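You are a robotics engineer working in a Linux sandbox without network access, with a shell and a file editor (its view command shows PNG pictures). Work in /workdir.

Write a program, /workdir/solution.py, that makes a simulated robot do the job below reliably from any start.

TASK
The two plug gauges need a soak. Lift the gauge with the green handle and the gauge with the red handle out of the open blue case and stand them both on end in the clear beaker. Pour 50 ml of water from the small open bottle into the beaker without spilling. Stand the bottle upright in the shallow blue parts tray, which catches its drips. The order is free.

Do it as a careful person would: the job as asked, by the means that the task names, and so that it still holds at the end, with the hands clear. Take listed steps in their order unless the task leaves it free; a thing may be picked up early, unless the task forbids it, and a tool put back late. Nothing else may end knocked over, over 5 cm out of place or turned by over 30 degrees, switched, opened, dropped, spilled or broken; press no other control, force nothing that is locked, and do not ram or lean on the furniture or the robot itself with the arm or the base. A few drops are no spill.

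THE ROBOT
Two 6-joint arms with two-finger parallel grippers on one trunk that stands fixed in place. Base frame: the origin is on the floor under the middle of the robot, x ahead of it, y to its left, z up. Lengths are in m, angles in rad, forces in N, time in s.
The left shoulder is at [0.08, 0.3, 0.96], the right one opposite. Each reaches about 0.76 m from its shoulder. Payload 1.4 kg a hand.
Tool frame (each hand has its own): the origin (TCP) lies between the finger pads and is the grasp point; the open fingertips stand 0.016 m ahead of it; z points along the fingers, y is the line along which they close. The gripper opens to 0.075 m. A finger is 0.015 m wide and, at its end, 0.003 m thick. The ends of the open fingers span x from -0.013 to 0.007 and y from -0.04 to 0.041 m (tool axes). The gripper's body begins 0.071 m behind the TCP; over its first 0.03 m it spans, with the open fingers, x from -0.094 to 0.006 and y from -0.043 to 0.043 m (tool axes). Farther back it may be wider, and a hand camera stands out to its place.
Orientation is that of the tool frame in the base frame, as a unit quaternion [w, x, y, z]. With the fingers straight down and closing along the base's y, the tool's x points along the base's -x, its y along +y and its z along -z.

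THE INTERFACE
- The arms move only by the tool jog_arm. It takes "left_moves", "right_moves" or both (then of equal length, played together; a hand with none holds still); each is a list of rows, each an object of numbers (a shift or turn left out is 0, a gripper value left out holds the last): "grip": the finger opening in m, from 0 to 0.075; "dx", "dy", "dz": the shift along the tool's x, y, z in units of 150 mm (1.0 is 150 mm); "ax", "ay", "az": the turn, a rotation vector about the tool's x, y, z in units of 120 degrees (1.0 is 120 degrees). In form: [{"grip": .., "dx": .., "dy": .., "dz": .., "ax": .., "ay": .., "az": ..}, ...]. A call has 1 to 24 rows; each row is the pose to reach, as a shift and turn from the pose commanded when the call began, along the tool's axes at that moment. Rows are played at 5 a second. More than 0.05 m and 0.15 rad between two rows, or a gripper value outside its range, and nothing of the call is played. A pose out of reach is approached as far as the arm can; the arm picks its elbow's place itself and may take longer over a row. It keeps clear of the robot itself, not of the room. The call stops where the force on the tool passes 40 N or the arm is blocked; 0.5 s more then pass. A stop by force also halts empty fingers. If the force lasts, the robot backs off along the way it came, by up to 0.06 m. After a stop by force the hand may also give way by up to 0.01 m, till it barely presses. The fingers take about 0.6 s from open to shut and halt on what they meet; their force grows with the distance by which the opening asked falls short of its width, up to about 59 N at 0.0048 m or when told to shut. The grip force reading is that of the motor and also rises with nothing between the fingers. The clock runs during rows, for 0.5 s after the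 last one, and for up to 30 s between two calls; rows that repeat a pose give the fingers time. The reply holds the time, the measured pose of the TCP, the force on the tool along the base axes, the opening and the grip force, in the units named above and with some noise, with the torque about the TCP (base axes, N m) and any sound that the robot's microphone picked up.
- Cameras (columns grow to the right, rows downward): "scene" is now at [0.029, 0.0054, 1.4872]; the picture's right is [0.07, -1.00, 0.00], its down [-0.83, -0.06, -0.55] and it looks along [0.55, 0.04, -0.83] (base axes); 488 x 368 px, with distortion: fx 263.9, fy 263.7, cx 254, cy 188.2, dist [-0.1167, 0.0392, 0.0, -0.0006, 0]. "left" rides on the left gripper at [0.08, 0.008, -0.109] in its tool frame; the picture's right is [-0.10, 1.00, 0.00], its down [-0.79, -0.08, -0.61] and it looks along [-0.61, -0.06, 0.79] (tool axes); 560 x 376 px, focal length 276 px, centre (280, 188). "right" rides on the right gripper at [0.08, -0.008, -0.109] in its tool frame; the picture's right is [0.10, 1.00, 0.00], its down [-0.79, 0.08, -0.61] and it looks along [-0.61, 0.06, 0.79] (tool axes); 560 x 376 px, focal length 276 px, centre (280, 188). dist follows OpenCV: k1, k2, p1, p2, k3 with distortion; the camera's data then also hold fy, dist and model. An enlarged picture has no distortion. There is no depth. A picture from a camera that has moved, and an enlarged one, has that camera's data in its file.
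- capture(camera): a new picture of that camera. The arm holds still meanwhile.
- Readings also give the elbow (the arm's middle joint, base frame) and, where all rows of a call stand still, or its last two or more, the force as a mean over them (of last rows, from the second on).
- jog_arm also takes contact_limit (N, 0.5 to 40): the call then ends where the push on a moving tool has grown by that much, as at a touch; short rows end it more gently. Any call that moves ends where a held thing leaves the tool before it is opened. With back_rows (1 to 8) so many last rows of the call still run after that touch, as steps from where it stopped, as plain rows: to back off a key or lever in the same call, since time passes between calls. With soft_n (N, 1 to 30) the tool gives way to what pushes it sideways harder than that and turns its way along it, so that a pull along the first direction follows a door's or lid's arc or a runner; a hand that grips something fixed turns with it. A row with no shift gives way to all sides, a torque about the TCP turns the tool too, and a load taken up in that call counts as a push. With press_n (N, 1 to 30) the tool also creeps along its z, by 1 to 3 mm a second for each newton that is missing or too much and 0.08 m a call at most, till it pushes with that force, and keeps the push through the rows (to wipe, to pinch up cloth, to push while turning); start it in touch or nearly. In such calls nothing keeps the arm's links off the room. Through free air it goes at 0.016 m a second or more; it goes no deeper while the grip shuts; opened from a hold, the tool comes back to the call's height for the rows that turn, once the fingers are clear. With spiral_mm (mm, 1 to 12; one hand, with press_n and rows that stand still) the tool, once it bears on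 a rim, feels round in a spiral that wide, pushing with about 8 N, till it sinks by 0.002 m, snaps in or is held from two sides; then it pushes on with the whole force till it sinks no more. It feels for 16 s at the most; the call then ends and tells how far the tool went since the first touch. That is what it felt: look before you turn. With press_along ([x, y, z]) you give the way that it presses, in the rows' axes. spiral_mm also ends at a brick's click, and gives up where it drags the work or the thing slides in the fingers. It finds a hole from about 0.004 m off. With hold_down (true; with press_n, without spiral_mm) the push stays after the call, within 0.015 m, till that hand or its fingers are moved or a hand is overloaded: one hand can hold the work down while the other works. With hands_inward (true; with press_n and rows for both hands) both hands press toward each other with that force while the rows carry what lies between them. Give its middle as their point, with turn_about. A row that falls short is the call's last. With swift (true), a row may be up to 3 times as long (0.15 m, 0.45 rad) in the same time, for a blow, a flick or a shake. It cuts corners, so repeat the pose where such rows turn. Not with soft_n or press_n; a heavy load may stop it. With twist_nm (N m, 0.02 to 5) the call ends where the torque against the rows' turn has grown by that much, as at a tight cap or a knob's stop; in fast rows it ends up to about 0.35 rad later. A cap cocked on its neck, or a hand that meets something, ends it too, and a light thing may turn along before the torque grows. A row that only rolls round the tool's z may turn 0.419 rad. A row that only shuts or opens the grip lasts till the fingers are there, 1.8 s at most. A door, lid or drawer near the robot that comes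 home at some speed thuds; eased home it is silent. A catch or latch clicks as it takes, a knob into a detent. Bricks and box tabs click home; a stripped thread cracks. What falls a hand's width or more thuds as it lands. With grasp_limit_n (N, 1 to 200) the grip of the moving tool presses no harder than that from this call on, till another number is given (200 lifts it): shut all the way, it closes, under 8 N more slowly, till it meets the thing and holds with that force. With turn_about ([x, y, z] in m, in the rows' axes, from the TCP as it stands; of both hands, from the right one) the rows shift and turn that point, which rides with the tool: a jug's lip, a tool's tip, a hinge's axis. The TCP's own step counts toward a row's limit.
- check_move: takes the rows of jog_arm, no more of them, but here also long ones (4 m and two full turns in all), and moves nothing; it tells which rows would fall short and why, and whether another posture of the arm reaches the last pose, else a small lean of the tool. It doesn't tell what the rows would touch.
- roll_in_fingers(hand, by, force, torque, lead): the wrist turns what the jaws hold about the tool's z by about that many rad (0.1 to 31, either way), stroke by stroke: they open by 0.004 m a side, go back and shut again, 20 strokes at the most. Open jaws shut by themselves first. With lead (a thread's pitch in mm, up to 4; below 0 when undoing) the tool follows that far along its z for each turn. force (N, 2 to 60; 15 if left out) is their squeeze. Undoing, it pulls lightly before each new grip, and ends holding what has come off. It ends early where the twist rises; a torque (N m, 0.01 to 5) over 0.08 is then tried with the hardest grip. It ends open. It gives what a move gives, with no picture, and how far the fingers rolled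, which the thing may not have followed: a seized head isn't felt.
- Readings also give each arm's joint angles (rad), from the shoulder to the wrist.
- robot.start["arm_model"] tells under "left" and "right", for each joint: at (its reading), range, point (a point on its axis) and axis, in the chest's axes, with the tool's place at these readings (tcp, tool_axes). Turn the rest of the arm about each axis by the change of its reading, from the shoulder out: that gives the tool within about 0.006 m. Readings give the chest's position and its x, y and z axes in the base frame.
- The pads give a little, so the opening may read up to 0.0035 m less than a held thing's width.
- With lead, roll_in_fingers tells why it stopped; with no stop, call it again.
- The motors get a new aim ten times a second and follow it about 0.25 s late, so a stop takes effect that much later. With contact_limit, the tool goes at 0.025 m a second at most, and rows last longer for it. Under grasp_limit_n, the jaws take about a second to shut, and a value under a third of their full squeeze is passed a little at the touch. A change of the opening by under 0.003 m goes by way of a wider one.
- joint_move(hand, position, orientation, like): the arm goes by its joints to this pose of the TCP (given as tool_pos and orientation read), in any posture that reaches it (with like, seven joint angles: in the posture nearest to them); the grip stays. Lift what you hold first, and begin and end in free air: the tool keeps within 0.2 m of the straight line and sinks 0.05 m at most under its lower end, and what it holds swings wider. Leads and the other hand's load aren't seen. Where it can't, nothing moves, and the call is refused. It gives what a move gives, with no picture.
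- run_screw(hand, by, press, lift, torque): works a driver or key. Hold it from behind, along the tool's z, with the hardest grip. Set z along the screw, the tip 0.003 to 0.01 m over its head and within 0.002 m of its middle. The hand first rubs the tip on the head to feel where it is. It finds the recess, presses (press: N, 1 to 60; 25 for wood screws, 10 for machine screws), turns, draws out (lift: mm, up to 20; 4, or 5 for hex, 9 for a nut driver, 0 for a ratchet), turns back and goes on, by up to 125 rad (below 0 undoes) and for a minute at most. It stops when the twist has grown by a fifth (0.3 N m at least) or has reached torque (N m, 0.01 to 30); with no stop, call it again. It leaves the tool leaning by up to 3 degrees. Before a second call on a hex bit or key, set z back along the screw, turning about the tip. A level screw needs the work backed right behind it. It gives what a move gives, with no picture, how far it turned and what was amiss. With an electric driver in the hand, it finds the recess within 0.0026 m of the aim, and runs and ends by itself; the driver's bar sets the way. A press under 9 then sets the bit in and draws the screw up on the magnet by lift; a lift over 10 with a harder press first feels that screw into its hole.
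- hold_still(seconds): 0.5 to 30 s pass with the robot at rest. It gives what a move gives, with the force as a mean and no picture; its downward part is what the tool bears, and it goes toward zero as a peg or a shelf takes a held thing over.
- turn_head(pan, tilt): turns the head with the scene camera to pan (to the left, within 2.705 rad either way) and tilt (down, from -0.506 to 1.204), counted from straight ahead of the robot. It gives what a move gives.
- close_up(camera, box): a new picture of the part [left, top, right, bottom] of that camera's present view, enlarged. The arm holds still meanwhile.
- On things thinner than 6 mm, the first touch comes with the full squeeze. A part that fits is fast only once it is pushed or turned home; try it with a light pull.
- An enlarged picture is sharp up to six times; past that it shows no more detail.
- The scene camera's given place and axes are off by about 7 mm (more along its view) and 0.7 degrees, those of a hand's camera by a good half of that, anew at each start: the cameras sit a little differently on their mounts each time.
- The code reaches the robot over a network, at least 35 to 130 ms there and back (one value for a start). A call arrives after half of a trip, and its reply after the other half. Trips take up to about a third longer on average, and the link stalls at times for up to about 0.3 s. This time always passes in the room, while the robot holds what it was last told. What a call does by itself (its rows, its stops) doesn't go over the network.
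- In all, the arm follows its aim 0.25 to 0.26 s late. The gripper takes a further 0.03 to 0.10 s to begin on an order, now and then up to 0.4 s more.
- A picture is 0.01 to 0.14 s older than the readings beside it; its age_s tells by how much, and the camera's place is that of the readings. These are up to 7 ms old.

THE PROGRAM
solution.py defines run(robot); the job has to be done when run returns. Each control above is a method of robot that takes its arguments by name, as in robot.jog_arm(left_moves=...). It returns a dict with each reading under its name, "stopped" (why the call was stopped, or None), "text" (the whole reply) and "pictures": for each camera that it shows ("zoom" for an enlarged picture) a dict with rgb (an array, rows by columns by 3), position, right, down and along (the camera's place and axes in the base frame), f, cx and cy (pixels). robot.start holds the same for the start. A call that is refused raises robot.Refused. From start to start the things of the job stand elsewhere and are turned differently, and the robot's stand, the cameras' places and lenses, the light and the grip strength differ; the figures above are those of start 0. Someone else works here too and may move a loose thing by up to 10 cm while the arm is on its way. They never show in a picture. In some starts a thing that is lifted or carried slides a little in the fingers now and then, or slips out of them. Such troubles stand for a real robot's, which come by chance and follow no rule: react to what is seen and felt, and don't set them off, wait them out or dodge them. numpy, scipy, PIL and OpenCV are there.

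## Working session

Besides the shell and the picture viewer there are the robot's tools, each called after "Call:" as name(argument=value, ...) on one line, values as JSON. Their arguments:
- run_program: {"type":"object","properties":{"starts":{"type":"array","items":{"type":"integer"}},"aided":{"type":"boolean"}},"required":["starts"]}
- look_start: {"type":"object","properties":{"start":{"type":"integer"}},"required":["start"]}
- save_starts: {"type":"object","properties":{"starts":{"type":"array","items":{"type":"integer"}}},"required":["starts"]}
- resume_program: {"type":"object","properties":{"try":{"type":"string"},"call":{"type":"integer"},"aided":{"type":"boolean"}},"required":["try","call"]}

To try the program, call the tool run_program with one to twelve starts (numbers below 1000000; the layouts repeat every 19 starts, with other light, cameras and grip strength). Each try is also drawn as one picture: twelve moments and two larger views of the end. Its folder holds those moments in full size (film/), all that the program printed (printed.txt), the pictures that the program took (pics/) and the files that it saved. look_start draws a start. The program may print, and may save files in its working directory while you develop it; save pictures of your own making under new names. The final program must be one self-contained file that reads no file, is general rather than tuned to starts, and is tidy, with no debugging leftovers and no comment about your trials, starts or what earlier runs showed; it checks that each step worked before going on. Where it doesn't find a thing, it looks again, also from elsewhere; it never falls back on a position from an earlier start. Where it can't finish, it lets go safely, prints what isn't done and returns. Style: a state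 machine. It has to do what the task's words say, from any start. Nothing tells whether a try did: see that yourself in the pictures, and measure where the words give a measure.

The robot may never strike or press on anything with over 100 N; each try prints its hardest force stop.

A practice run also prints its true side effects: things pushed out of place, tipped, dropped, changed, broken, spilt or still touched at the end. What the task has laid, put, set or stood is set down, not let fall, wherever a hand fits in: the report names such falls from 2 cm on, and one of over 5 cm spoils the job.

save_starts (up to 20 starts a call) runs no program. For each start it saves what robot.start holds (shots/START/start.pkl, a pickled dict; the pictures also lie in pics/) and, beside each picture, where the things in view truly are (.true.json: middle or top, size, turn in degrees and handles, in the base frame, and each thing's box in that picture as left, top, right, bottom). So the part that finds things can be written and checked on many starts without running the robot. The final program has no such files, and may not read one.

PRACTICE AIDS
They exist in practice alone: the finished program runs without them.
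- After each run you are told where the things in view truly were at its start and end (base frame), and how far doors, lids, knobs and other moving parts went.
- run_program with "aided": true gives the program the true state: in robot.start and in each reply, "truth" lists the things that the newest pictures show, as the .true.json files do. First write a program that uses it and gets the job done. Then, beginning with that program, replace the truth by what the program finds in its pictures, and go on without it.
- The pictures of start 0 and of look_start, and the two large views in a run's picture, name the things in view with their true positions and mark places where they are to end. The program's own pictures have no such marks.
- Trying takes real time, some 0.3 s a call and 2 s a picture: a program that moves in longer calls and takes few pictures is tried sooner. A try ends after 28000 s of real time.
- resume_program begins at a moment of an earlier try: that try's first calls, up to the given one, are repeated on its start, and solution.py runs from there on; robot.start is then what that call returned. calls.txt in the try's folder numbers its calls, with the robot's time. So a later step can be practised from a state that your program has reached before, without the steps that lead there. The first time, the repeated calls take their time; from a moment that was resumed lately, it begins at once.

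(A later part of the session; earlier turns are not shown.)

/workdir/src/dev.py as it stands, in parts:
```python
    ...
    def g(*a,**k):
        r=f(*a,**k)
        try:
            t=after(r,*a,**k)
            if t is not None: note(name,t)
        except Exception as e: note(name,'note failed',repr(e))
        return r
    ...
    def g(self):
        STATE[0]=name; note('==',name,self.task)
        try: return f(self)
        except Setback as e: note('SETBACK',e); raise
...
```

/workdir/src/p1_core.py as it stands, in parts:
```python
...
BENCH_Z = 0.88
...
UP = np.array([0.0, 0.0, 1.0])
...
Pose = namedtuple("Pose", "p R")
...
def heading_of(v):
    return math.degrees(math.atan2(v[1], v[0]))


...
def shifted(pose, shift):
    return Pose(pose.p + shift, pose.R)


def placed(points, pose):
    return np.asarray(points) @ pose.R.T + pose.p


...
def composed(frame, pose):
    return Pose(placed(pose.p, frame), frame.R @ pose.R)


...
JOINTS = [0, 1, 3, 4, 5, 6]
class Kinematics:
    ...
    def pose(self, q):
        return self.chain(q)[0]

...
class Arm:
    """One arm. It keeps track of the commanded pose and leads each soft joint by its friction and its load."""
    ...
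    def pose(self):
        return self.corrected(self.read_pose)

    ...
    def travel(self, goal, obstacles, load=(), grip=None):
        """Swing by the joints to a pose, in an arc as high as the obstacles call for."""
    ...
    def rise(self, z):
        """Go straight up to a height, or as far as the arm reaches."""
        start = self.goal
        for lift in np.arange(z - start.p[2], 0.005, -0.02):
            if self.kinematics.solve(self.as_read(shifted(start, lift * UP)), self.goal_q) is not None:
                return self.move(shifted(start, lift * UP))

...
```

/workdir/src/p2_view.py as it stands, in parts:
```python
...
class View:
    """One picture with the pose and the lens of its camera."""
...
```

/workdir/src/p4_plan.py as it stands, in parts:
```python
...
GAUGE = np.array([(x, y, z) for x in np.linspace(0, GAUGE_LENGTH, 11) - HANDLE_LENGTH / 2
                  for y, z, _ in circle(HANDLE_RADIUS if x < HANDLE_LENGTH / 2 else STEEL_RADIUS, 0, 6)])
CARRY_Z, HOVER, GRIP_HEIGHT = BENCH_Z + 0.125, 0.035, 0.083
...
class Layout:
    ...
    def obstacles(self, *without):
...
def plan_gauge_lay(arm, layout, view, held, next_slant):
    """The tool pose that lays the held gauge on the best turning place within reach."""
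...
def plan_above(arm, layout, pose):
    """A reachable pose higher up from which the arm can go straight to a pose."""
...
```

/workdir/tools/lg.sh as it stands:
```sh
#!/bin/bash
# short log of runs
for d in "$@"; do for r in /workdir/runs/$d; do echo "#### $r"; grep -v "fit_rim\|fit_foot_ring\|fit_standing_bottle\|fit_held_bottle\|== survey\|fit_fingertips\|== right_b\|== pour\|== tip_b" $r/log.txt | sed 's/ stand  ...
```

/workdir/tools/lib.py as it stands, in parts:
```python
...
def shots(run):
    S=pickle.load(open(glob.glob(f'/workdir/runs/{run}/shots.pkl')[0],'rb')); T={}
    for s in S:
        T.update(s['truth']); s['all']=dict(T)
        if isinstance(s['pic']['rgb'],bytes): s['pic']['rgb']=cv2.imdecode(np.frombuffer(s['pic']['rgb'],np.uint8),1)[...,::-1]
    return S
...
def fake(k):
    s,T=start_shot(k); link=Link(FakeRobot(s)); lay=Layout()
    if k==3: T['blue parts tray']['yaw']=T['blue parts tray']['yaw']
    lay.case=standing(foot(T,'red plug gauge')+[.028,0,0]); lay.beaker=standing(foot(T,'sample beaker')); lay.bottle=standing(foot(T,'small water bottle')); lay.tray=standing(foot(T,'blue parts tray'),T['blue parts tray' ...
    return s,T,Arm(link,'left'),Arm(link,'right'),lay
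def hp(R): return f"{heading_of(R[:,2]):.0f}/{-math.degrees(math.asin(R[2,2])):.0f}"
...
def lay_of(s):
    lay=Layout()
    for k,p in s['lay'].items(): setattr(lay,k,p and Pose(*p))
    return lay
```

```bash
cd /workdir; W=190 tools/lg.sh 026_start7 | sed -n 1,200p | grep -v "fit_near_gauge\|set_gap\|plan_slant" | tail -120
```

```text
[87 235s] SETBACK the red gauge is not to be seen
[87 235s] == recover red
[91 238s] inspect_beaker ml 46.1 
[91 238s] == seek_gauge red
[101 259s] fit_lying_gauge [0.4672 0.5527] 0.25 est-true [243.2 785.7 880.5]
[101 259s] fit_lying_gauge [0.586  0.5401] 0.19 est-true [362.  773.1 880.5]
[101 263s] SETBACK the red gauge is not to be seen
[101 263s] == recover red
[105 266s] inspect_beaker ml 46.1 
[105 266s] == seek_gauge red
[114 291s] SETBACK the red gauge is not to be seen
[114 291s] == recover red
[118 294s] inspect_beaker ml 46.1 
[118 294s] == seek_gauge red
[127 316s] fit_lying_gauge [0.4618 0.5354] 0.14 est-true [237.8 768.4 880.5]
[127 316s] fit_lying_gauge [0.4966 0.3645] 0.16 est-true [272.6 597.5 880.5]
[127 320s] SETBACK the red gauge is not to be seen
[127 320s] == recover red
[131 323s] inspect_beaker ml 46.1 
[131 323s] == seek_gauge red
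[141 345s] fit_lying_gauge [0.464  0.5374] 0.16 est-true [240.  770.4 880.5]
[141 349s] SETBACK the red gauge is not to be seen
[141 349s] == recover red
[145 352s] inspect_beaker ml 46.1 
[145 352s] == seek_gauge green
[147 352s] fit_lying_gauge [ 0.5556 -0.1359] 0.80 est-true [15.6 14.1 -0. ]
[147 352s] == grip_gauge green
[147 352s] plan_pick (0.005, -12, 8, -1) (np.float64(0.035), 0.029)
[150 381s] lower_till_touch True at [ 0.5366 -0.1365  0.9066] lag -4.6 pressing [-1.8  2.8  4. ] steps [ 0.2  0.2 -0. ]
[150 383s] squeeze right 0.0137 short [-2.5  3.3  3.5]
[151 384s] fit_held_gauge [ 2.9 -0.   1. ] 0.6deg 0.68 end [26.9 -1.2 15.3] slant -12 est-true [-17.5  -1.9   6.5] lean 89 true tilt 31 z [0.907, 0.927] at [  27.  -176.8]
[151 384s] == lay_gauge green
[152 394s] fit_held_gauge [ 0.3  0.  -0.7] 0.1deg 0.72 end [26.7 -0.6 15.2] slant -12 est-true [-16.2  -0.9   1.5] lean 92 true tilt 16 z [1.005, 1.024] at [ -71.  -315.8]
[153 404s] lower_till_touch True at [ 0.4392 -0.2949  0.8963] lag -3.2 pressing [-0.3  2.4  5.9] steps [4.  2.9 2.7 1.4 0.3 0.2 0.3]
[153 408s] == grip_gauge green
[153 408s] plan_pick (-0.0245, 34, 0, 1) (np.float64(0.035), 0.029)
[154 425s] lower_till_touch True at [ 0.4367 -0.3306  0.9   ] lag 0.5 pressing [0.6 1.  8. ] steps [3.4 2.5 0.8 0.3 0.4]
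[154 427s] squeeze right 0.0139 short [2.3 0.9 8. ]
[155 428s] fit_held_gauge [ 0.1 -0.  -1.7] 2.3deg 0.93 end [-1.1 -0.6  8.8] slant 34 est-true [-17.5  -5.7   7.8] lean 91 true tilt 31 z [0.905, 0.925] at [ -69.  -313.8]
[155 428s] == post_watch green
[155 428s] plan_watch -62/56
[159 435s] fit_near_rim 0.52 el 23 rim off [-4.4 11.4  6.5]
[159 435s] learn_error [15.8 -5.4 -6.6] [-0.9 -1.6  0. ] scene off [15.8  4.3  0. ]
[162 435s] == carry_gauge green
[162 435s] plan_gauge_stand 46/34 /34 /22 score 16.7 room 6.5 [] foot [16.  -0.4 12. ] lean 0
[162 444s] SETBACK the right arm stopped short: stopped in row 22 (right hand): the held thing left the tool; the commanded pose is now the measured one
[162 444s] == recover green
[166 454s] inspect_beaker ml 46.1 
[166 454s] == seek_gauge green
[168 454s] fit_lying_gauge [ 0.5034 -0.1272] 0.97 est-true [ 9.4 13.8 -0. ]
[168 454s] == grip_gauge green
[168 454s] plan_pick (0.02, -12, 8, -1) (np.float64(0.035), 0.029)
[171 483s] lower_till_touch True at [ 0.4963 -0.1447  0.9057] lag 1.6 pressing [1.7 1.4 9.1] steps [3.8 1.3 1.  1.1 0.3]
[171 485s] squeeze right 0.0135 short [0.3 1.1 8.4]
[172 486s] fit_held_gauge [0.6 0.  1.3] 1.4deg 0.88 end [43.8 -2.  18.9] slant -12 est-true [-17.3  -2.6   6.4] lean 90 true tilt 156 z [0.913, 0.932] at [ -18.  -168.8]
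[172 486s] == lay_gauge green
[173 495s] fit_held_gauge [ 1.5  0.  -0.7] 0.6deg 0.68 end [42.4 -0.9 18.6] slant -12 est-true [-15.3  -0.7   2.5] lean 95 true tilt 178 z [1.012, 1.03] at [ -68.  -315.8]
[174 507s] lower_till_touch True at [ 0.4443 -0.2787  0.8955] lag 3.4 pressing [ 2.2  1.6 11.1] steps [3.9 3.7 3.1 2.9 3.1 1.5 0.3 0.4 0.3]
[174 510s] == grip_gauge green
[174 510s] plan_pick (-0.0245, 34, 0, 1) (np.float64(0.035), 0.029)
[175 528s] lower_till_touch True at [ 0.4396 -0.332   0.9003] lag 1.0 pressing [-0.5  0.1  8.3] steps [2.9 3.1 1.1 0.3 0.2]
[175 530s] squeeze right 0.0134 short [1.5 0.6 7.8]
[176 531s] fit_held_gauge [ 0.9 -0.  -2. ] 2.6deg 0.93 end [-0.4 -0.8  9.3] slant 34 est-true [-17.9  -6.2   8.3] lean 91 true tilt 149 z [0.905, 0.926] at [ -66.  -314.8]
[176 531s] == post_watch green
[176 531s] plan_watch -62/40
[180 538s] fit_near_rim 0.59 el 24 rim off [-0.6  0.8  2. ]
[180 538s] learn_error [15.2  3.9  3.2] [ 0.  -0.1  0. ] scene off [15.7  4.3  0. ]
[183 538s] == carry_gauge green
[183 538s] plan_gauge_stand 46/34 /34 /22 score 16.7 room 7.5 [] foot [14.  -0.4 12. ] lean 0
[183 545s] SETBACK the right arm stopped short: stopped in row 13 (right hand): the held thing left the tool; the commanded pose is now the measured one
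[183 545s] == recover green
[187 554s] inspect_beaker ml 46.1 
[187 554s] == seek_gauge green
[189 554s] fit_lying_gauge [ 0.5506 -0.2599] 0.88 est-true [25.6  1.1  0.5]
[189 554s] == grip_gauge green
[189 554s] plan_pick (0.02, -12, 0, 1) (np.float64(0.035), 0.029)
[191 577s] lower_till_touch True at [ 0.5191 -0.2578  0.8984] lag -3.4 pressing [-0.1  0.4  3.4] steps [2.7 1.8 0.5 0.2]
[191 579s] squeeze right 0.0138 short [-0.2  1.3  3.2]
[191 581s] SETBACK the right arm stopped short: stopped in row 3 (right hand): the held thing left the tool; the commanded pose is now the measured one
[191 581s] == recover green
[195 587s] inspect_beaker ml 46.1 
[195 587s] == seek_gauge green
[197 587s] fit_lying_gauge [ 0.5435 -0.2582] 0.90 est-true [25.5  2.8  0.5]
[197 587s] == grip_gauge green
[197 587s] plan_pick (0.02, -12, 0, 1) (np.float64(0.035), 0.029)
[199 612s] lower_till_touch True at [ 0.5137 -0.2601  0.8975] lag -3.1 pressing [1.  0.2 5.5] steps [ 1.4  4.  -0.   0.4  0.6]
[199 614s] squeeze right 0.0138 short [1.2 1.4 5.7]
[200 615s] fit_held_gauge [10.4 -0.  -0.1] 0.7deg 0.59 end [-40.3   0.2  16.8] slant -12 est-true [-17.9  -4.3   3.4] lean 90 true tilt 29 z [0.911, 0.931] at [   6.  -286.8]
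[200 615s] == lay_gauge green
[201 622s] fit_held_gauge [ 0.8 -0.  -0.5] 0.8deg 0.72 end [-39.5  -0.6  16.6] slant -12 est-true [-15.6  -0.9   4.4] lean 92 true tilt 20 z [1.005, 1.025] at [ -71.  -318.8]
[202 631s] lower_till_touch True at [ 0.4452 -0.2862  0.8978] lag -1.5 pressing [ 2.4 -1.8  5.8] steps [2.8 2.  3.9 1.5 0.4 0.1]
[202 634s] == grip_gauge green
[202 634s] plan_pick (-0.0245, 34, 0, 1) (np.float64(0.035), 0.029)
[203 646s] lower_till_touch True at [ 0.4385 -0.3384  0.9002] lag -0.4 pressing [ 2.1 -0.6  8.2] steps [2.8 2.7 0.2 0.3 0.3]
[203 647s] squeeze right 0.0138 short [ 4.2 -1.2  8.1]
[204 649s] fit_held_gauge [ 1.4  0.  -1.9] 2.3deg 0.96 end [ 0.  -0.8  9.6] slant 34 est-true [-17.9  -5.2   7.4] lean 90 true tilt 29 z [0.904, 0.924] at [ -66.  -321.8]
[204 649s] == post_watch green
[204 649s] plan_watch -54/47
[208 655s] fit_near_rim 0.43 el 31 rim off [-3.9  6.7  6.1]
[208 655s] learn_error [17.7  1.3 -3.2] [-0.9  0.   0. ] scene off [15.9  4.4  0. ]
[211 655s] == carry_gauge green
[211 655s] plan_gauge_stand 46/34 /34 /22 score 16.7 room 7.5 [] foot [14.  -0.4 12. ] lean 0
[211 666s] == aim_gauge green
[212 666s] fit_held_gauge [-1.7  0.   2.1] 0.2deg 0.68 end [-1.3  1.3  8.7] slant 34 est-true [-20.4  -2.6   9.2] lean 11 true tilt 98 z [0.989, 1.071] at [24.   5.2]
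[215 666s] cross_sights shares [np.float64(0.6), np.float64(0.39)] discord 2.0 lean [7.2 9. ]
[215 666s] sight_gauge 46/22 by 24.6 error [ 22.6   0.2 -11.3] [1.1 0.7 0.3] est-true [ 1.6 -1.5 -2. ]
[215 666s] plan_gauge_stand 46/34 /34 /34 score 18.2 room 6.3 [] foot [16.  -0.4 12. ] lean 0
[215 671s] creep off [-0.2  1.  -4.9] lag [ 0.9 -0.1 -6.3] elbow 0.92
[216 671s] fit_held_gauge [-0.2 -0.  -1.5] 0.1deg 0.57 end [-1.5 -0.2  8.5] slant 34 est-true [ 3.6 -0.8 -0.8] lean 1 true tilt 87 z [0.999, 1.08] at [ 8.  11.2]
[219 671s] cross_sights shares [np.float64(0.48), np.float64(0.63)] discord 1.4 lean [-2.3  0.7]
[219 671s] sight_gauge 47/35 by 2.5 error [ 21.4  -0.8 -12. ] [2.6 1.9 0.2] est-true [ 1.5 -0.7 -1.4]
[219 671s] plan_gauge_stand 46/34 /34 /34 score 18.6 room 6.7 [] foot [16.  -0.4 12. ] lean 0
[219 671s] == stand_gauge green
[219 677s] creep off [-0.8  0.  -0.3] lag [ 1.9 -0.9 -6.4] elbow 1.20
[222 677s] cross_sights shares [np.float64(0.53), np.float64(0.51)] discord 1.3 lean [-4.6 -1.8]
[222 677s] sight_gauge 47/38 by 1.6 error [ 24.3  -0.3 -10.6] [1.5 5.8 0.1] est-true [ 1.  -0.8 -1.4]
[222 683s] creep off [-0.8 -1.3  0. ] lag [ 1.2 -1.1 -2.8] elbow 1.57
[226 701s] find_standing_gauge green foot [9.8 6.9 4. ] top [-25.6  -3.4  75. ] lean 27 est-true [-7.9  3.5  2.5] true tilt 129 z [0.881, 0.953] at [-0.  -1.8]
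[226 701s] inspect_beaker ml 46.1 
[226 701s] == finish look round
```

```bash
cd /workdir; W=200 tools/lg.sh 026_start7 | sed -n 1,52p; ls runs/026_start7 runs/026_start7/film; grep -n "left the tool" -B2 -A2 runs/026_start7/calls.txt | cut -c1-250 | head -30
```

```text
#### /workdir/runs/026_start7
[0 0s] == get_ready look round
[0 4s] set_gap left 0.0601 short [ 0.2 -0.1 -1.7] beaker [0.512  0.0278]
[1 5s] set_gap left 0.02 short [ 0.2 -0.2 -1.7] beaker [0.512  0.0278]
[2 9s] set_gap right 0.0598 short [-0.5 -0.6 -0.1] beaker [0.512  0.0278]
[3 10s] set_gap right 0.02 short [-0.5 -0.5  0. ] beaker [0.512  0.0278]
[8 19s] inspect_beaker ml 0.0 
[8 19s] == grip_bottle pour
[8 19s] plan_bottle_grip -32/24
[10 28s] fit_near_bottle [-12.8 -15.2 -14.5] [ 0.0747 -0.0511  0.9959]
[11 31s] fit_near_bottle [-17.   -9.6  -3.1] [ 0.0113 -0.0189  0.9998]
[12 33s] fit_near_bottle [-0.8 -0.8  1.4] [-0.0034 -0.0111  0.9999]
[12 37s] squeeze left 0.0475 short [3.2 0.3 6.1]
[13 40s] plan_pour -105 38 [170.  132.2  94.4  72.2  43.3  33.3  25.1  26.5] stream 13.3
[17 50s] fit_near_foot 0.91 el 52
[17 50s] learn_error [15.6  2.5 -1.6] [0.  0.3 0. ] scene off [15.8  4.3  0. ]
[57 140s] inspect_beaker ml 46.1 
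[57 140s] == stand_bottle bottle
[61 157s] lower_till_touch True at [0.4545 0.2277 0.9689] lag 0.1 pressing [2.9 0.2 7.4] steps [1.8 2.7 3.7 3.5 2.3 2.3 0.2 0.2]
[62 159s] set_gap left 0.0749 short [2.2 0.2 6.1] beaker [0.512  0.0278]
[66 167s] inspect_beaker ml 46.1 
[66 167s] == seek_gauge red
[68 167s] fit_lying_gauge [ 0.5048 -0.1359] 0.97 est-true [13.8 14.1 -0. ]
[69 167s] fit_lying_gauge [ 0.5566 -0.1364] 0.76 est-true [15.6 13.6 -0. ]
[69 167s] plan_slant 34
[69 167s] == grip_gauge red
[69 167s] plan_pick (0.02, -12, 0, -1) (np.float64(0.035), 0.029)
[71 182s] fit_near_gauge [-13.6   3.    5.1] -89.0
[72 186s] fit_near_gauge [-0.6  0.   4.9] -88.9
[72 188s] set_gap right 0.0289 short [-1.5  1.1  3.9] beaker [0.512  0.0278]
[72 195s] lower_till_touch True at [ 0.4917 -0.1519  0.9041] lag 3.0 pressing [ 0.7  1.4 10.3] steps [2.6 1.5 3.4 2.7 0.4 0.1]
[72 197s] squeeze right 0.0136 short [ 3.5  2.4 10.3]
[73 198s] fit_held_gauge [ 2.6 -0.   1.1] 0.3deg 0.84 end [41.9 -1.2 18.4] slant -12 est-true [-17.2  -1.4   5.8] lean 89 true tilt 29 z [0.912, 0.932] at [ -22.  -177.8]
[73 198s] == lay_gauge red
[73 203s] SETBACK the right arm stopped short: stopped in row 12 (right hand): the held thing left the tool; the commanded pose is now the measured one
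[73 203s] == recover red
[77 208s] inspect_beaker ml 46.1 
[77 208s] == seek_gauge red
[87 235s] SETBACK the red gauge is not to be seen
[87 235s] == recover red
[91 238s] inspect_beaker ml 46.1 
[91 238s] == seek_gauge red
[101 259s] fit_lying_gauge [0.4672 0.5527] 0.25 est-true [243.2 785.7 880.5]
[101 259s] fit_lying_gauge [0.586  0.5401] 0.19 est-true [362.  773.1 880.5]
[101 263s] SETBACK the red gauge is not to be seen
[101 263s] == recover red
[105 266s] inspect_beaker ml 46.1 
[105 266s] == seek_gauge red
[114 291s] SETBACK the red gauge is not to be seen
[114 291s] == recover red
[118 294s] inspect_beaker ml 46.1 
[118 294s] == seek_gauge red
runs/026_start7:
calls.txt
film
film.png
log.txt
pics
printed.txt
shots.pkl
solution.py

runs/026_start7/film:
00_0s.png
01_65s.png
02_157s.png
03_238s.png
04_302s.png
05_333s.png
06_435s.png
07_523s.png
08_567s.png
09_601s.png
10_672s.png
11_706s.png
```

View /workdir/start0/pics/000_scene.png

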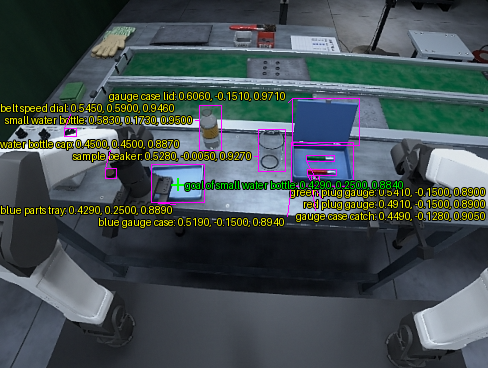

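```bash
cd /workdir; cat > /tmp/a1.py <<'E'
exec(open('/workdir/tools/lib.py').read())
S=shots('026_start7')
s=S[72]; print(s['tag'],s['cam'])
st,T,L,A,lay=fake(7)
lay=lay_of(s)
q=np.array(s['read']['right_joint angles'])[JOINTS]
A.goal_q=q; held=Pose(*s['hg'])
rec=[]
def play(self,postures,grip=None):
    for q in postures: rec.append(q); self.goal_q=q
    rec.append(None)
Arm.play=play
view=View(S[62]['pic']) if S[62]['cam']=='scene' and not S[62]['zoom'] else None
for i in range(60,70): print(i,S[i]['cam'],S[i]['zoom'],S[i]['tag'])
view=View([x for x in S[60:68] if x['cam']=='scene' and not x['zoom']][-1]['pic'])
down=plan_gauge_lay(A,lay,view,held,34)
A.rise(BENCH_Z+0.08); high=plan_above(A,lay,shifted(down,HOVER*UP)); A.travel(high,lay.obstacles(),placed(GAUGE,held))
k=0
for q in rec:
    if q is None: k=0; print('--'); continue
    k+=1; p=A.kinematics.pose(q); g=composed(p,held); print(k,placed([.013,0,0],g),hp(p.R),round(heading_of(g.R[:,0])),q.round(2))
print(S[74]['all']['red plug gauge'])
E
python3 /tmp/a1.py; cat src/p3_find.py | sed -n 1,330p
```

```text
grip_gauge right
60 scene False stand_bottle
61 scene False stand_bottle
62 scene False survey
63 scene True survey
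64 scene True survey
65 scene True survey
66 scene False seek_gauge
67 scene True seek_gauge
68 scene True seek_gauge
69 scene False grip_gauge
1 [ 0.4901 -0.1449  0.9508] 93/77 -89 [0.16 0.67 1.06 1.39 1.35 1.72]
--
1 [ 0.4842 -0.1464  0.9523] 90/78 -84 [0.16 0.66 1.07 1.38 1.37 1.62]
2 [ 0.4783 -0.1484  0.9537] 88/79 -78 [0.16 0.65 1.08 1.38 1.38 1.53]
3 [ 0.4726 -0.1509  0.955 ] 84/80 -73 [0.17 0.63 1.09 1.37 1.4  1.43]
4 [ 0.467  -0.1539  0.9561] 80/81 -67 [0.17 0.62 1.1  1.37 1.42 1.33]
5 [ 0.463  -0.1564  0.9569] 77/81 -63 [0.17 0.61 1.11 1.36 1.43 1.26]
6 [ 0.4578 -0.1602  0.958 ] 72/82 -57 [0.18 0.59 1.12 1.36 1.44 1.17]
7 [ 0.4529 -0.1645  0.959 ] 66/82 -52 [0.18 0.58 1.13 1.35 1.46 1.07]
8 [ 0.4483 -0.1691  0.96  ] 59/83 -46 [0.19 0.57 1.15 1.35 1.48 0.98]
9 [ 0.444  -0.1741  0.961 ] 51/83 -41 [0.19 0.55 1.16 1.34 1.49 0.88]
10 [ 0.4411 -0.1781  0.9618] 45/83 -37 [0.19 0.54 1.17 1.34 1.51 0.81]
11 [ 0.4375 -0.1836  0.963 ] 37/83 -31 [0.2  0.53 1.18 1.33 1.52 0.71]
12 [ 0.4343 -0.1895  0.9642] 28/83 -25 [0.2  0.51 1.19 1.33 1.54 0.62]
13 [ 0.4316 -0.1955  0.9656] 20/83 -19 [0.2  0.5  1.2  1.32 1.55 0.52]
14 [ 0.4293 -0.2018  0.9672] 12/83 -13 [0.21 0.49 1.21 1.32 1.57 0.43]
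15 [ 0.4275 -0.2081  0.9689] 6/82 -7 [0.21 0.47 1.22 1.31 1.59 0.33]
16 [ 0.4264 -0.213   0.9703] 1/82 -3 [0.21 0.46 1.23 1.31 1.6  0.26]
17 [ 0.4253 -0.2194  0.9724] -4/81 3 [0.22 0.45 1.24 1.3  1.61 0.16]
18 [ 0.4247 -0.2259  0.9747] -8/80 9 [0.22 0.43 1.25 1.3  1.63 0.07]
19 [ 0.4245 -0.2323  0.9772] -12/80 15 [ 0.22  0.42  1.27  1.29  1.65 -0.03]
20 [ 0.4248 -0.2385  0.98  ] -15/79 22 [ 0.23  0.41  1.28  1.29  1.66 -0.12]
21 [ 0.4254 -0.2446  0.983 ] -18/78 28 [ 0.23  0.39  1.29  1.28  1.68 -0.22]
22 [ 0.4261 -0.2491  0.9854] -20/77 32 [ 0.23  0.38  1.3   1.28  1.69 -0.29]
23 [ 0.4274 -0.2548  0.9889] -22/76 38 [ 0.24  0.37  1.31  1.27  1.71 -0.39]
24 [ 0.429  -0.2602  0.9925] -24/76 44 [ 0.24  0.36  1.32  1.27  1.72 -0.48]
25 [ 0.4309 -0.2653  0.9964] -26/75 50 [ 0.25  0.34  1.33  1.26  1.74 -0.58]
26 [ 0.433  -0.2701  1.0005] -27/74 56 [ 0.25  0.33  1.34  1.26  1.76 -0.67]
27 [ 0.4354 -0.2745  1.0047] -28/73 61 [ 0.25  0.31  1.35  1.25  1.77 -0.77]
28 [ 0.4379 -0.2784  1.0092] -29/72 66 [ 0.26  0.3   1.37  1.25  1.79 -0.86]
29 [ 0.4406 -0.282   1.0137] -30/71 72 [ 0.26  0.29  1.38  1.24  1.81 -0.96]
30 [ 0.4434 -0.285   1.0184] -31/70 77 [ 0.26  0.27  1.39  1.23  1.82 -1.06]
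31 [ 0.4455 -0.287   1.022 ] -32/69 81 [ 0.27  0.26  1.4   1.23  1.83 -1.13]
--
{'name': 'red plug gauge', 'centre': [0.224, -0.233, 0.006], 'size': [0.013, 0.08, 0.015], 'yaw': 14.0, 'tilt': 90, 'foot_top_z': [0.0, 0.013]}


# ------------------------------------------------------------------------------------------------------------ things

def corners(size, pose=Pose(np.zeros(3), np.eye(3))):
    return placed(np.array(list(itertools.product((-0.5, 0.5), repeat=3))) * size, pose)


def standing(point, yaw=0.0, z=BENCH_Z):
    return Pose(np.array([point[0], point[1], z]), turn_about(UP, yaw))


def on_bench(points):
    (x0, x1), (y0, y1) = WORK_AREA
    return (x0 < points[..., 0]) & (points[..., 0] < x1) & (y0 < points[..., 1]) & (points[..., 1] < y1)


def flat_box(view, pixels, z):
    """Middle, length, width and heading of a patch that lies level at a height."""
    points = view.at_height(cv2.convexHull(pixels)[:, 0], z)
    (x, y), (a, b), angle = cv2.minAreaRect(points[:, :2].astype(np.float32))
    return np.array([x, y, z]), max(a, b), min(a, b), angle + (90 if a < b else 0)


def best_fit(fits):
    return max(fits, key=lambda fit: fit.share, default=Fit(None, 0.0))


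def best_of(fits, least):
    """The pose of the best fit, or None if even that is poor."""
    best = best_fit(fits)
    return best.pose if best.share >= least else None


# Models. The bottle, the beaker, the tray and the case have their origin in the middle of their foot, with z up; x points
# to the case's hinge and the beaker's spout. A gauge has its origin in the middle of its handle, with x toward the steel.
TRAY = corners(TRAY_SIZE) + [0, 0, TRAY_SIZE[2] / 2]
CASE_BOX = Pose(np.array([0, 0, CASE_SIZE[2] / 2]), np.eye(3))
CASE_LID = Pose(np.array([0.087, 0, 0.091]), turn_about([0, 1, 0], LID_OPEN - 90))
HANDLE = np.array([(end * HANDLE_LENGTH / 2, y, z) for end in (-1, 1) for y, z, _ in circle(HANDLE_FLATS / 3 ** 0.5, 0, 6)])
GAUGE_JOINT, GAUGE_FOOT = np.array([HANDLE_LENGTH / 2, 0, 0]), np.array([GAUGE_LENGTH - HANDLE_LENGTH / 2, 0, 0])


def find_tray(view, case):
    red, green, blue = cv2.split(np.log(cv2.GaussianBlur(view.rgb, (0, 0), 0.6) + 8))
    light = green - np.median(green)
    tint = np.clip(np.minimum.reduce([(green - red) / 0.12 - 0.35, (blue - green) / 0.05 + 2.5, light / 0.3 + 1]), 0, 1)
    fits = []
    for patch in blobs(tint > 0.5, 3):
        middle, length, width, yaw = flat_box(view, patch, BENCH_Z + TRAY_SIZE[2] / 2)
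        if on_bench(middle) and 0.1 < length < 0.2 and 0.07 < width < 0.15 and flat_distance(middle, case.p) > 0.1:
            fits += [fit_outline(view, tint, silhouette(TRAY), standing(middle, yaw + extra), (0.02, 0.02, 0, 0, 0, 0.3), (6, 3))
                     for extra in (0, 90)]
    return best_of(fits, 0.55)


def find_case(view):
    paint, outline = view.paint("case"), silhouette(corners(CASE_SIZE, CASE_BOX), corners(LID_SIZE, CASE_LID))
    for patch in blobs(paint > 0.5, 3)[:3]:
        middle = view.at_height(patch.mean(axis=0), BENCH_Z + 0.05)
        if on_bench(middle) and len(patch) * view.pixel_size(middle) ** 2 > 0.012:
            guesses = [standing(middle - 0.04 * level(yaw), yaw) for yaw in range(0, 360, 30)]
            return best_of((fit_outline(view, paint, outline, guess, (0.03, 0.03, 0, 0, 0, 0.3), (12, 6, 3))
                            for guess in guesses), 0.4)
    return None


def label_outline(view, pose):
    """The outline of the side of the bottle's label that faces the camera."""
    eye = relative(view.pose.p, pose)
    half = math.degrees(math.acos(min(BOTTLE_RADIUS / math.hypot(*eye[:2]), 0.9)))
    arc = np.array([BOTTLE_RADIUS * level(heading_of(eye) + a) for a in np.linspace(-half, half, 25)])
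    return traced(view, pose, np.r_[arc + LABEL_SPAN[0] * UP, arc[::-1] + LABEL_SPAN[1] * UP])


def spot_bottles(view):
    """Places where a label's colour shows in a wide view."""
    patches = blobs(view.paint("faint label") > 0.5, 5)
    places = [(view.at_height(p.mean(axis=0), BENCH_Z + np.mean(LABEL_SPAN)), len(p)) for p in patches]
    return [standing(p + 0.01 * unit(p * [1, 1, 0])) for p, area in places if on_bench(p) and area * view.pixel_size(p) ** 2 > 2e-4]


def fit_standing_bottle(view, guess):
    return fit_outline(view, view.paint("faint label"), label_outline, guess, (0.02, 0.02, 0, 0, 0, 0), (24, 12, 6, 3))


def aimed_at(view, pose, point, patch):
    """A pose swung about the camera till a point of the model shows in the middle of a patch."""
    low, high = patch.min(axis=0), patch.max(axis=0)
    swing = turn_between(placed(point, pose) - view.pose.p, view.rays((low + high) / 2))
    return Pose(view.pose.p + swing @ (pose.p - view.pose.p), swing @ pose.R)


def fit_near_bottle(view, guess, within):
    """The bottle in a hand's view, where its label shows within some distance of the guess."""
    paint, middle = view.paint("label"), np.array([0, 0, np.mean(LABEL_SPAN)])
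    size = view.pixel_size(placed(middle, guess))
    guesses = [aimed_at(view, guess, middle, patch) for patch in blobs(paint > 0.5, 5) if len(patch) * size ** 2 > 4e-4]
    return best_of((fit_outline(view, paint, label_outline, g, (0.02, 0.02, 0.02, 0.015, 0.015, 0), (16, 10, 6, 3))
                    for g in guesses if np.linalg.norm(g.p - guess.p) < within), 0.45)


def fit_held_bottle(view, guess, slides):
    paint, spread = view.paint("label"), (0.003, 0.003, 0.012, 0, 0, 0)
    return best_fit(fit_outline(view, paint, label_outline, shifted(guess, -slid * guess.R[:, 2]), spread, (20, 10, 5, 3))
                    for slid in slides)


def steel_first(view, pose):
    """A gauge's pose with x toward the end where the shiny steel shows."""
    shade = view.shade()
    strip = np.array([[(HANDLE_LENGTH / 2 + x, y, 0) for y in np.linspace(-0.007, 0.007, 15)] for x in np.linspace(0.007, 0.019, 7)])
    ways = [pose, Pose(pose.p, pose.R @ turn_about(UP, 180))]
    return max(ways, key=lambda way: np.median(np.abs(np.diff(view.sample(shade, placed(strip, way)), 2)).mean(axis=1)))


def spot_gauges(view, colour):
    """Poses of the patches that could be a gauge's handle lying down."""
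    boxes = [flat_box(view, patch, BENCH_Z + 0.01) for patch in blobs(view.paint(colour) > 0.5, 2)]
    return [Pose(middle, turn_about(UP, yaw)) for middle, length, width, yaw in boxes
            if on_bench(middle) and 0.025 < length < 0.085 and width < 0.032]


def fit_lying_gauge(view, colour, guess):
    return fit_outline(view, view.paint(colour), silhouette(HANDLE), guess, (0.01, 0.01, 0, 0, 0, 0.1), (12, 6, 3, 3))


def band_outline(band, arc=180):
    """The outline of a level band, within some degrees of its side that is far from the camera."""
    inner, outer, height = band

    def outline(view, pose):
        marks = np.concatenate([traced(view, pose, circle(radius, height, 120), 60) * [1, 1, 1, side, side]
                                for radius, side in ((inner, -1), (outer, 1))])
        away = unit(-relative(view.pose.p, pose)[:2])
        return marks[marks[:, :2] @ away >= np.hypot(*marks[:, :2].T) * math.cos(math.radians(arc))]
    return outline


def rim_outline(width):
    """The outline of the dark line of some width that runs along the beaker's rim and spout."""
    spout = SPOUT_LENGTH * np.clip(1 - np.abs((np.arange(0, 360, 3) + 180) % 360 - 180) / SPOUT_ARC, 0, 1) ** 1.5
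    line = circle(np.mean(RIM[:2]) + spout, RIM[2], 120)

    def outline(view, pose):
        marks = traced(view, pose, line, 60)
        across = width / 2 * marks[:, 3:] @ view.pose.R[:, :2].T @ pose.R
        return np.concatenate([np.c_[marks[:, :3] + side * across, side * marks[:, 3:]] for side in (-1, 1)])
    return outline


def ring_scores(view, band, places, widest=0.008):
    """How well a dark band shows where `places` puts the points of a beaker, for each of its many choices."""
    inner, outer, height = band
    size = view.pixel_size(np.median(places(height * UP[None]), axis=0)[0])
    dark = cv2.GaussianBlur(view.dark_lines(widest / size), (0, 0), 0.0009 / size)
    on, *off = (view.sample(dark, places(circle((inner + outer) / 2 + beside, height))).mean(axis=1)
                for beside in (0, -0.007, 0.007))
    return on - np.mean(off, axis=0)


def spot_beakers(view):
    """The likeliest places of the beaker in a wide view: it shows as a dark ring in its foot and a dark rim."""
    grid = np.stack(np.meshgrid(*(np.arange(*span, 0.003) for span in WORK_AREA), [BENCH_Z]), axis=-1).reshape(-1, 3)
    scores = ring_scores(view, FOOT_RING, lambda points: grid[:, None] + points)
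    grid, scores = grid[np.argsort(scores)[-1500:]], np.sort(scores)[-1500:]
    scores += ring_scores(view, RIM, lambda points: grid[:, None] + points)
    places = []
    for place in grid[np.argsort(-scores)]:
        if len(places) < 3 and all(flat_distance(place, other) > 0.03 for other in places):
            places.append(place)
    return [standing(place) for place in places]


def refit_rim(view, guess):
    """The beaker as its rim shows it from afar, from a close guess."""
    outline = rim_outline(RIM[1] - RIM[0])
    pose, share = fit_outline(view, -view.shade(), outline, guess, (0.008, 0.008, 0.008, 0, 0, 0.3), (7, 4, 3), 0.12)
    middle = view.at_height(view.project(pose.p + RIM[2] * UP), BENCH_Z + RIM[2])
    return Fit(standing(middle, heading_of(pose.R[:, 0])), share)


def fit_rim(view, guess):
    place = fit_outline(view, -view.shade(), band_outline(RIM), guess, (0.01, 0.01, 0, 0, 0, 0), (14, 7), 0.12).pose.p
    return best_fit(refit_rim(view, standing(place, yaw)) for yaw in range(0, 360, 30))


def refraction(view, beaker):
    """How far the beaker's foot ring seems to shift, away from the camera, for each ml of water."""
    sight = unit(beaker.p - view.pose.p)
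    sine = math.hypot(*sight[:2])
    slope = math.tan(math.asin(sine)) - math.tan(math.asin(sine / WATER_INDEX))
    return unit(sight * [1, 1, 0]) * slope * 1e-6 / (math.pi * BEAKER_BORE ** 2)


def fit_foot_ring(view, guess):
    """The foot ring as it seems to lie, without its near side, which water may hide."""
    return fit_outline(view, -view.shade(), band_outline(FOOT_RING, 125), guess, (0.004, 0.004, 0, 0, 0, 0), (9, 5, 3, 3), 0.08)


def spot_near_beaker(view, guess, band, widest, degrees):
    """The guess swung about a hand's camera, by some degrees at most, till a band of the beaker meets the picture's."""
    angles = np.radians(np.linspace(-degrees, degrees, 111))
    swings = Rotation.from_rotvec([view.pose.R @ (a, b, 0) for a in angles for b in angles]).as_matrix()
    eye = view.pose.p
    scores = ring_scores(view, band, lambda points: eye + (placed(points, guess) - eye) @ swings.transpose(0, 2, 1), widest)
    swing = swings[np.argmax(scores)]
    return Pose(eye + swing @ (guess.p - eye), swing @ guess.R)


def fit_near_rim(view, guess):
    """The beaker in the view of a hand that looks at its mouth from the side."""
    dark = view.dark_lines(0.003 / view.pixel_size(guess.p))
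    return fit_outline(view, dark, rim_outline(0.0008), guess, (0.015, 0.015, 0.015, 0.04, 0.04, 0.2), (20, 10, 6, 4, 4), 0.1)


def fit_near_foot(view, guess):
    """The dry beaker in a hand's view. Seen flatly through the glass, its foot ring seems a little smaller."""
    scale = min(1 - 0.0026 * (angle_between(view.pose.p - guess.p, guess.R[:, 2]) - 43), 1)
    band = np.multiply(FOOT_RING, scale)
    return fit_outline(view, -view.shade(1.0), band_outline(band), guess, (0.015, 0.015, 0.015, 0.05, 0.05, 0), (10, 6, 4, 4), 0.08)


def fit_near_gauge(view, colour, guess, within):
    """A lying gauge in a hand's view, where its handle shows within some distance of the guess."""
    paint, size, fits = view.paint(colour), view.pixel_size(guess.p), []
    for patch in blobs(paint > 0.5, 3):
        middle, length, width, yaw = flat_box(view, patch, guess.p[2])
        if 2e-4 < len(patch) * size ** 2 < 2e-3 and flat_distance(middle, guess.p) < within:
            yaw += 180 * (level(yaw) @ guess.R[:, 0] < 0)
            pose = aimed_at(view, Pose(guess.p, turn_about(UP, yaw)), np.zeros(3), patch)
            fits.append(fit_outline(view, paint, silhouette(HANDLE), pose, (0.015, 0.015, 0.015, 0.2, 0.04, 0.1), (14, 8, 4, 3)))
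    return best_of(fits, 0.6)


def fit_fingertips(views, gaps, tool):
    """The tool's pose as the fingertips show it in two views that differ only in the gap."""
    tips = [np.array([(x, side * (gap / 2 + y), z - TIP_ROUNDING) for z, edge, thick in FINGER[:4]
                      for x in (edge, FINGER_BACK) for y in (0, thick)]) for side in (-1, 1) for gap in gaps]

    def outline(view, pose):
        marks = silhouette(*tips)(view, pose)
        return marks[marks[:, 2] > -0.02]
    change = views[0].shade() - views[1].shade()
    change = np.abs(change - np.median(change))
    guesses = [shifted(tool, tool.R @ (x, y, 0)) for x in (-0.006, 0, 0.006) for y in (-0.005, 0, 0.005)]
    return best_of((fit_outline(views[0], change, outline, guess, (0.005, 0.005, 0.005, 0, 0, 0), (10, 6, 3, 2), 0.15)
                    for guess in guesses), 0.4)


def fit_held_gauge(view, colour, guess):
    paint = view.paint(colour)
    return max((fit_outline(view, paint, silhouette(HANDLE), shifted(guess, slid * guess.R[:, 0]),
                            (0.006, 0, 0.001, 0, 0.02, 0), (16, 8, 4, 3)) for slid in (0, 0.008, -0.008)), key=lambda fit: fit.share)


def lower_handle(view, pose):
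    marks = silhouette(HANDLE)(view, pose)
    return marks[marks[:, 0] > -0.008]


def spot_held_gauge(bare, view, colour, guess, within):
    """Fit a held gauge in the view of a camera that stands still; the fit says nothing about its distance.

    The gauge shows as a change from the bare view: a coloured handle that ends in lighter steel.
    """
    rays = view.rays(np.dstack(np.meshgrid(*map(np.arange, view.size))))
    before = np.dstack([bare.sample(channel, view.pose.p + rays) for channel in cv2.split(bare.rgb)])
    change = cv2.GaussianBlur(np.log((view.rgb + 8) / (before + 8)), (0, 0), 1.2)
    change = np.minimum(np.abs(change - np.median(change, axis=(0, 1))).max(axis=2) / 0.3, 1)
    joint, down = placed(GAUGE_JOINT, guess), guess.R[:, 0]
    side, sight = unit(np.cross(down, joint - view.pose.p)), turn_between(UP, joint - view.pose.p)
    shifts = np.array(list(itertools.product(np.arange(-within, within, 0.0008), repeat=2))) @ sight[:, :2].T

    def mean(image, alongs, besides):
        points = [joint + along * down + beside * side for along, beside in itertools.product(alongs, besides)]
        return view.sample(image, shifts[:, None] + points).mean(axis=1)

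    handle, steel = (np.linspace(-0.02, -0.004, 4), (-0.005, 0, 0.005)), (np.linspace(0.009, 0.027, 5), (-0.003, 0, 0.003))
    around = (handle[0], (-0.0095, 0.0095)), (steel[0], (-0.0075, 0.0075)), ((0.035, 0.039), steel[1])
    paint, shade = view.paint(colour), view.shade(1.2)
    scores = mean(change, *handle) + mean(change, *steel) - 2 * np.mean([mean(change, *part) for part in around], axis=0)
    scores += mean(paint, *handle) - mean(paint, *steel) + np.clip(mean(shade, *steel) - mean(shade, *handle), 0, 0.7)
    guess = shifted(guess, shifts[np.argmax(scores)])
    return fit_outline(view, paint * change, lower_handle, guess, (0.004, 0.004, 0.004, 0, 0.07, 0.07), (10, 6, 4, 3))


def cross_sights(views, gauges):
    """The place of a gauge's joint and its direction, from its poses in two views, and how far the views disagree."""
    rays = [unit(placed(GAUGE_JOINT, gauge) - view.pose.p) for view, gauge in zip(views, gauges)]
    across = [np.eye(3) - np.outer(ray, ray) for ray in rays]
    joint = np.linalg.solve(sum(across), sum(part @ view.pose.p for part, view in zip(across, views)))
    way = unit(np.cross(*(np.cross(ray, gauge.R[:, 0]) for ray, gauge in zip(rays, gauges))))
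    return joint, way * np.sign(-way[2]), 2 * np.linalg.norm(across[0] @ (joint - views[0].pose.p))


def find_standing_gauge(view, colour, beaker, likely_foot):
    """The pose of a gauge that stands on the beaker's floor, upright or leaning on the wall, if its handle shows there."""
    paint = cv2.GaussianBlur(view.paint(colour), (0, 0), 0.003 / view.pixel_size(beaker.p))
    feet = np.concatenate([circle(r, BEAKER_FLOOR + 0.001, 1 + int(r / 0.0003)) for r in np.arange(0, 0.029, 0.002)])
    wall = circle(BEAKER_BORE - HANDLE_RADIUS, 0, 48)
    leaning = np.repeat(feet[::3], len(wall), axis=0)
    feet, tops = np.r_[feet, leaning], np.r_[feet, np.tile(wall, (len(feet[::3]), 1))]
    tops[:, 2] = feet[:, 2] + np.sqrt(GAUGE_LENGTH ** 2 - ((tops - feet)[:, :2] ** 2).sum(axis=1))
    down = (feet - tops) / GAUGE_LENGTH
    on, off = (view.sample(paint, beaker.p + tops[:, None] + down[:, None] * np.array(marks)[:, None]).mean(axis=1)
               for marks in (np.linspace(0.002, HANDLE_LENGTH - 0.002, 8), [-0.011, HANDLE_LENGTH + 0.011]))
    shown = on - 0.4 * off
    best = np.argmax(shown + 0.06 * (down[:, 2] < -0.9999) - 4 * np.hypot(*(feet - likely_foot)[:, :2].T))
    if shown[best] < 0.45:
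        return None
    return Pose(beaker.p + tops[best] + down[best] * HANDLE_LENGTH / 2, turn_between([1, 0, 0], down[best]))
```

```bash
cd /workdir; cat src/p2_view.py
```

```text
# ------------------------------------------------------------------------------------------------------------ seeing

# Hue and its half width in degrees, and the least saturation.
COLOURS = {"label": (38, 13, 0.4), "faint label": (38, 15, 0.2), "red": (-5, 22, 0.27), "green": (143, 32, 0.27),
           "case": (216, 20, 0.3)}


def white_balanced(rgb):
    pixels = rgb[::4, ::4].reshape(-1, 3)
    most = pixels.max(axis=1)
    grey = pixels[(most > 60) & (most < 235) & (pixels.min(axis=1) > 0.7 * most)]
    return rgb if len(grey) < 300 else rgb / np.median(grey / grey.mean(axis=1, keepdims=True), axis=0)


class View:
    """One picture with the pose and the lens of its camera."""

    def __init__(self, picture):
        self.rgb = white_balanced(np.asarray(picture["rgb"], np.float32))
        self.size = np.array(self.rgb.shape[1::-1])
        axes = np.column_stack([picture["right"], picture["down"], picture["along"]])
        self.pose = Pose(np.array(picture["position"]), Rotation.from_matrix(axes).as_matrix())
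        self.focal = np.array([picture["f"], picture.get("fy", picture["f"])], float)
        self.centre = np.array([picture["cx"], picture["cy"]]) - 0.5
        self.dist = np.array(picture.get("dist", np.zeros(5)), float)

    def bend(self, flat):
        k1, k2, p1, p2, k3 = self.dist
        x, y = flat[..., 0], flat[..., 1]
        r2 = x * x + y * y
        scale = 1 + r2 * (k1 + r2 * (k2 + r2 * k3))
        return np.stack([x * scale + 2 * p1 * x * y + p2 * (r2 + 2 * x * x),
                         y * scale + 2 * p2 * x * y + p1 * (r2 + 2 * y * y)], axis=-1)

    def project(self, points):
        local = relative(points, self.pose)
        return self.bend(local[..., :2] / np.maximum(local[..., 2:], 1e-3)) * self.focal + self.centre

    def rays(self, pixels):
        """The directions of pixels, scaled to a depth of one."""
        bent = flat = (np.asarray(pixels, float) - self.centre) / self.focal
        for _ in range(8):
            flat = flat + bent - self.bend(flat)
        return np.concatenate([flat, np.ones_like(flat[..., :1])], axis=-1) @ self.pose.R.T

    def at_height(self, pixels, z):
        rays = self.rays(pixels)
        return self.pose.p + rays * (z - self.pose.p[2]) / rays[..., 2:]

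    def shows(self, points, margin=0):
        pixels = self.project(points)
        return ((pixels >= margin) & (pixels <= self.size - 1 - margin)).all(axis=-1)

    def pixel_size(self, point):
        return relative(point, self.pose)[2] / self.focal[0]

    def sample(self, image, points):
        return ndimage.map_coordinates(image, np.moveaxis(self.project(points)[..., ::-1], -1, 0), order=1, mode="nearest")

    def box_round(self, points):
        """The box for a close-up that shows all the points."""
        pixels = self.project(points)
        low, high = pixels.min(axis=0), pixels.max(axis=0)
        half = self.size / 2 * np.clip(((high - low) / self.size).max(), 1 / 6, 1)
        middle = np.clip((low + high) / 2, half, self.size - half)
        return [int(v) for v in (*(middle - half), *(middle + half))]

    def mask(self, *bodies):
        """The pixels that convex bodies cover."""
        mask = np.zeros(self.rgb.shape[:2], np.uint8)
        for points in bodies:
            ahead = np.linalg.norm(points - self.pose.p, axis=1) < 2 * relative(points, self.pose)[:, 2]
            if ahead.any():
                cv2.fillConvexPoly(mask, cv2.convexHull(np.rint(self.project(points[ahead])).astype(np.int32)), 1)
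        return mask > 0

    def shade(self, blur=0.7):
        """The logarithm of the brightness, so that differences are contrasts."""
        return cv2.GaussianBlur(np.log(self.rgb.mean(axis=2) + 8), (0, 0), blur)

    def dark_lines(self, widest):
        """The contrast of dark lines that are at most so many pixels wide."""
        width = 2 * int(widest / 2) + 3
        return np.minimum(cv2.morphologyEx(self.shade(0.5), cv2.MORPH_BLACKHAT, np.ones((width, width))), 0.3)

    def paint(self, colour):
        """How surely each pixel has one of the job's colours, from 0 to 1."""
        hue, sat, value = cv2.split(cv2.cvtColor(cv2.GaussianBlur(self.rgb, (0, 0), 0.6), cv2.COLOR_RGB2HSV))
        middle, width, least = COLOURS[colour]
        off = np.abs((hue - middle + 180) % 360 - 180)
        return np.clip(np.minimum.reduce([(width - off) / 12, (sat - least) / 0.2, (value - 22) / 16]) + 0.5, 0, 1)


class Camera:
    """The head's camera, or that of an arm's hand."""

    def __init__(self, link, name, arm=None):
        self.link, self.name, self.arm = link, name, arm
        self.misfit = np.zeros(3)
        self.wide = None

    def view(self, picture):
        view = View(picture)
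        if self.arm is not None:
            view.pose = composed(self.arm.pose, shifted(seen_from(self.arm.read_pose, view.pose), self.misfit))
        return view

    def look(self):
        self.wide = self.view(self.link.call("capture", camera=self.name)["pictures"][self.name])
        return self.wide

    def close_up(self, points):
        """An enlarged picture of some points; the camera must not have moved since its last look."""
        return self.view(self.link.call("close_up", camera=self.name, box=self.wide.box_round(points))["pictures"]["zoom"])


def likeness(before, now, region, hidden, play):
    """How alike the edges in a region of two views are, shifted by up to `play` pixels; 1 if too few of them show."""
    old, new = (np.dstack(np.gradient(view.shade())) for view in (before, now))
    seen = region & ~hidden
    if (old[seen] ** 2).sum() < 0.25 * (old[region] ** 2).sum() or not seen.any():
        return 1.0
    return max(unit(old[seen].ravel()) @ unit(np.roll(new, shift, (0, 1))[seen].ravel())
               for shift in itertools.product(range(-play, play + 1), repeat=2))


Fit = namedtuple("Fit", "pose share")


def blobs(mask, close=1):
    """The pixels of each patch of a mask, largest first."""
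    labels, count = ndimage.label(cv2.morphologyEx(mask.astype(np.uint8), cv2.MORPH_CLOSE, np.ones((close, close))))
    patches = ndimage.value_indices(labels, ignore_value=0).values()
    return sorted((np.column_stack(p[::-1]).astype(np.float32) for p in patches if len(p[0]) > 12), key=len, reverse=True)


def traced(view, pose, loop, count=80):
    """Evenly spread points of a model's closed loop, with their outward normals in the picture."""
    loop = np.r_[loop, loop[:1]]
    pixels = view.project(placed(loop, pose))
    sides = np.diff(pixels, axis=0)
    run = np.r_[0, np.cumsum(np.linalg.norm(sides, axis=1))]
    marks = (np.arange(count) + 0.5) / count * run[-1]
    normals = sides[np.searchsorted(run, marks) - 1] @ [[0, -1], [1, 0]]
    normals *= math.copysign(1, cv2.contourArea(pixels.astype(np.float32), oriented=True))
    points = np.column_stack([np.interp(marks, run, c) for c in loop.T])
    return np.c_[points, normals / np.linalg.norm(normals, axis=1, keepdims=True)]


def silhouette(*parts):
    """The outline of convex parts."""
    def outline(view, pose):
        hulls = [cv2.convexHull(view.project(placed(part, pose)).astype(np.float32), returnPoints=False) for part in parts]
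        return np.concatenate([traced(view, pose, part[hull.ravel()]) for part, hull in zip(parts, hulls)])
    return outline


def tamed(misses):
    """Misses with the large ones made small, so that they can't rule a fit."""
    return np.sign(misses) * np.sqrt(np.log1p(misses ** 2))


def fit_outline(view, image, outline, pose, spread, reaches, least=0.25):
    """Move a model from `pose` till its outline lies where the image falls off by at least `least`.

    `spread` is how far it may shift along and turn about its own axes, `reaches` are the search widths in pixels, and
    the result's share is the part of the outline that was met.
    """
    spread, change, share = np.array(spread, float), np.zeros(6), 0.0

    def moved(c):
        return Pose(pose.p + pose.R @ (c * spread)[:3], pose.R @ turn((c * spread)[3:]))

    for reach in reaches:
        points, normals = np.hsplit(outline(view, moved(change)), [3])
        pixels = view.project(placed(points, moved(change)))
        steps = np.arange(-reach - 3, reach + 3.1, 0.25)
        strips = pixels[:, None] + normals[:, None] * steps[:, None]
        values = ndimage.map_coordinates(image, [strips[..., 1], strips[..., 0]], order=1, mode="nearest")
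        fall = -14 * ndimage.gaussian_filter1d(values, 4, axis=1, order=1, mode="nearest")
        fall[:, np.abs(steps) > reach] = 0
        best = np.argmax(fall * (1 - 0.4 * np.abs(steps) / reach), axis=1)
        peak = np.maximum(fall - 0.6 * fall[np.arange(len(best)), best, None], 0) * (np.abs(steps - steps[best, None]) < 2.5)
        offset = peak @ steps / np.maximum(peak.sum(axis=1), 1e-9)
        met = (fall.max(axis=1) > least) & view.shows(placed(points, moved(change)), 2)
        if met.sum() < 10:
            return Fit(moved(change), 0.0)
        edges, scale = pixels + normals * offset[:, None], max(reach / 4, 0.5)

        def misses(c):
            return ((view.project(placed(points[met], moved(c))) - edges[met]) * normals[met]).sum(axis=1)

        change = least_squares(lambda c: np.r_[tamed(misses(c) / scale), c], change, max_nfev=15).x
        share = (np.abs(misses(change)) < 2 * scale).sum() / len(points)
    return Fit(moved(change), share)
```

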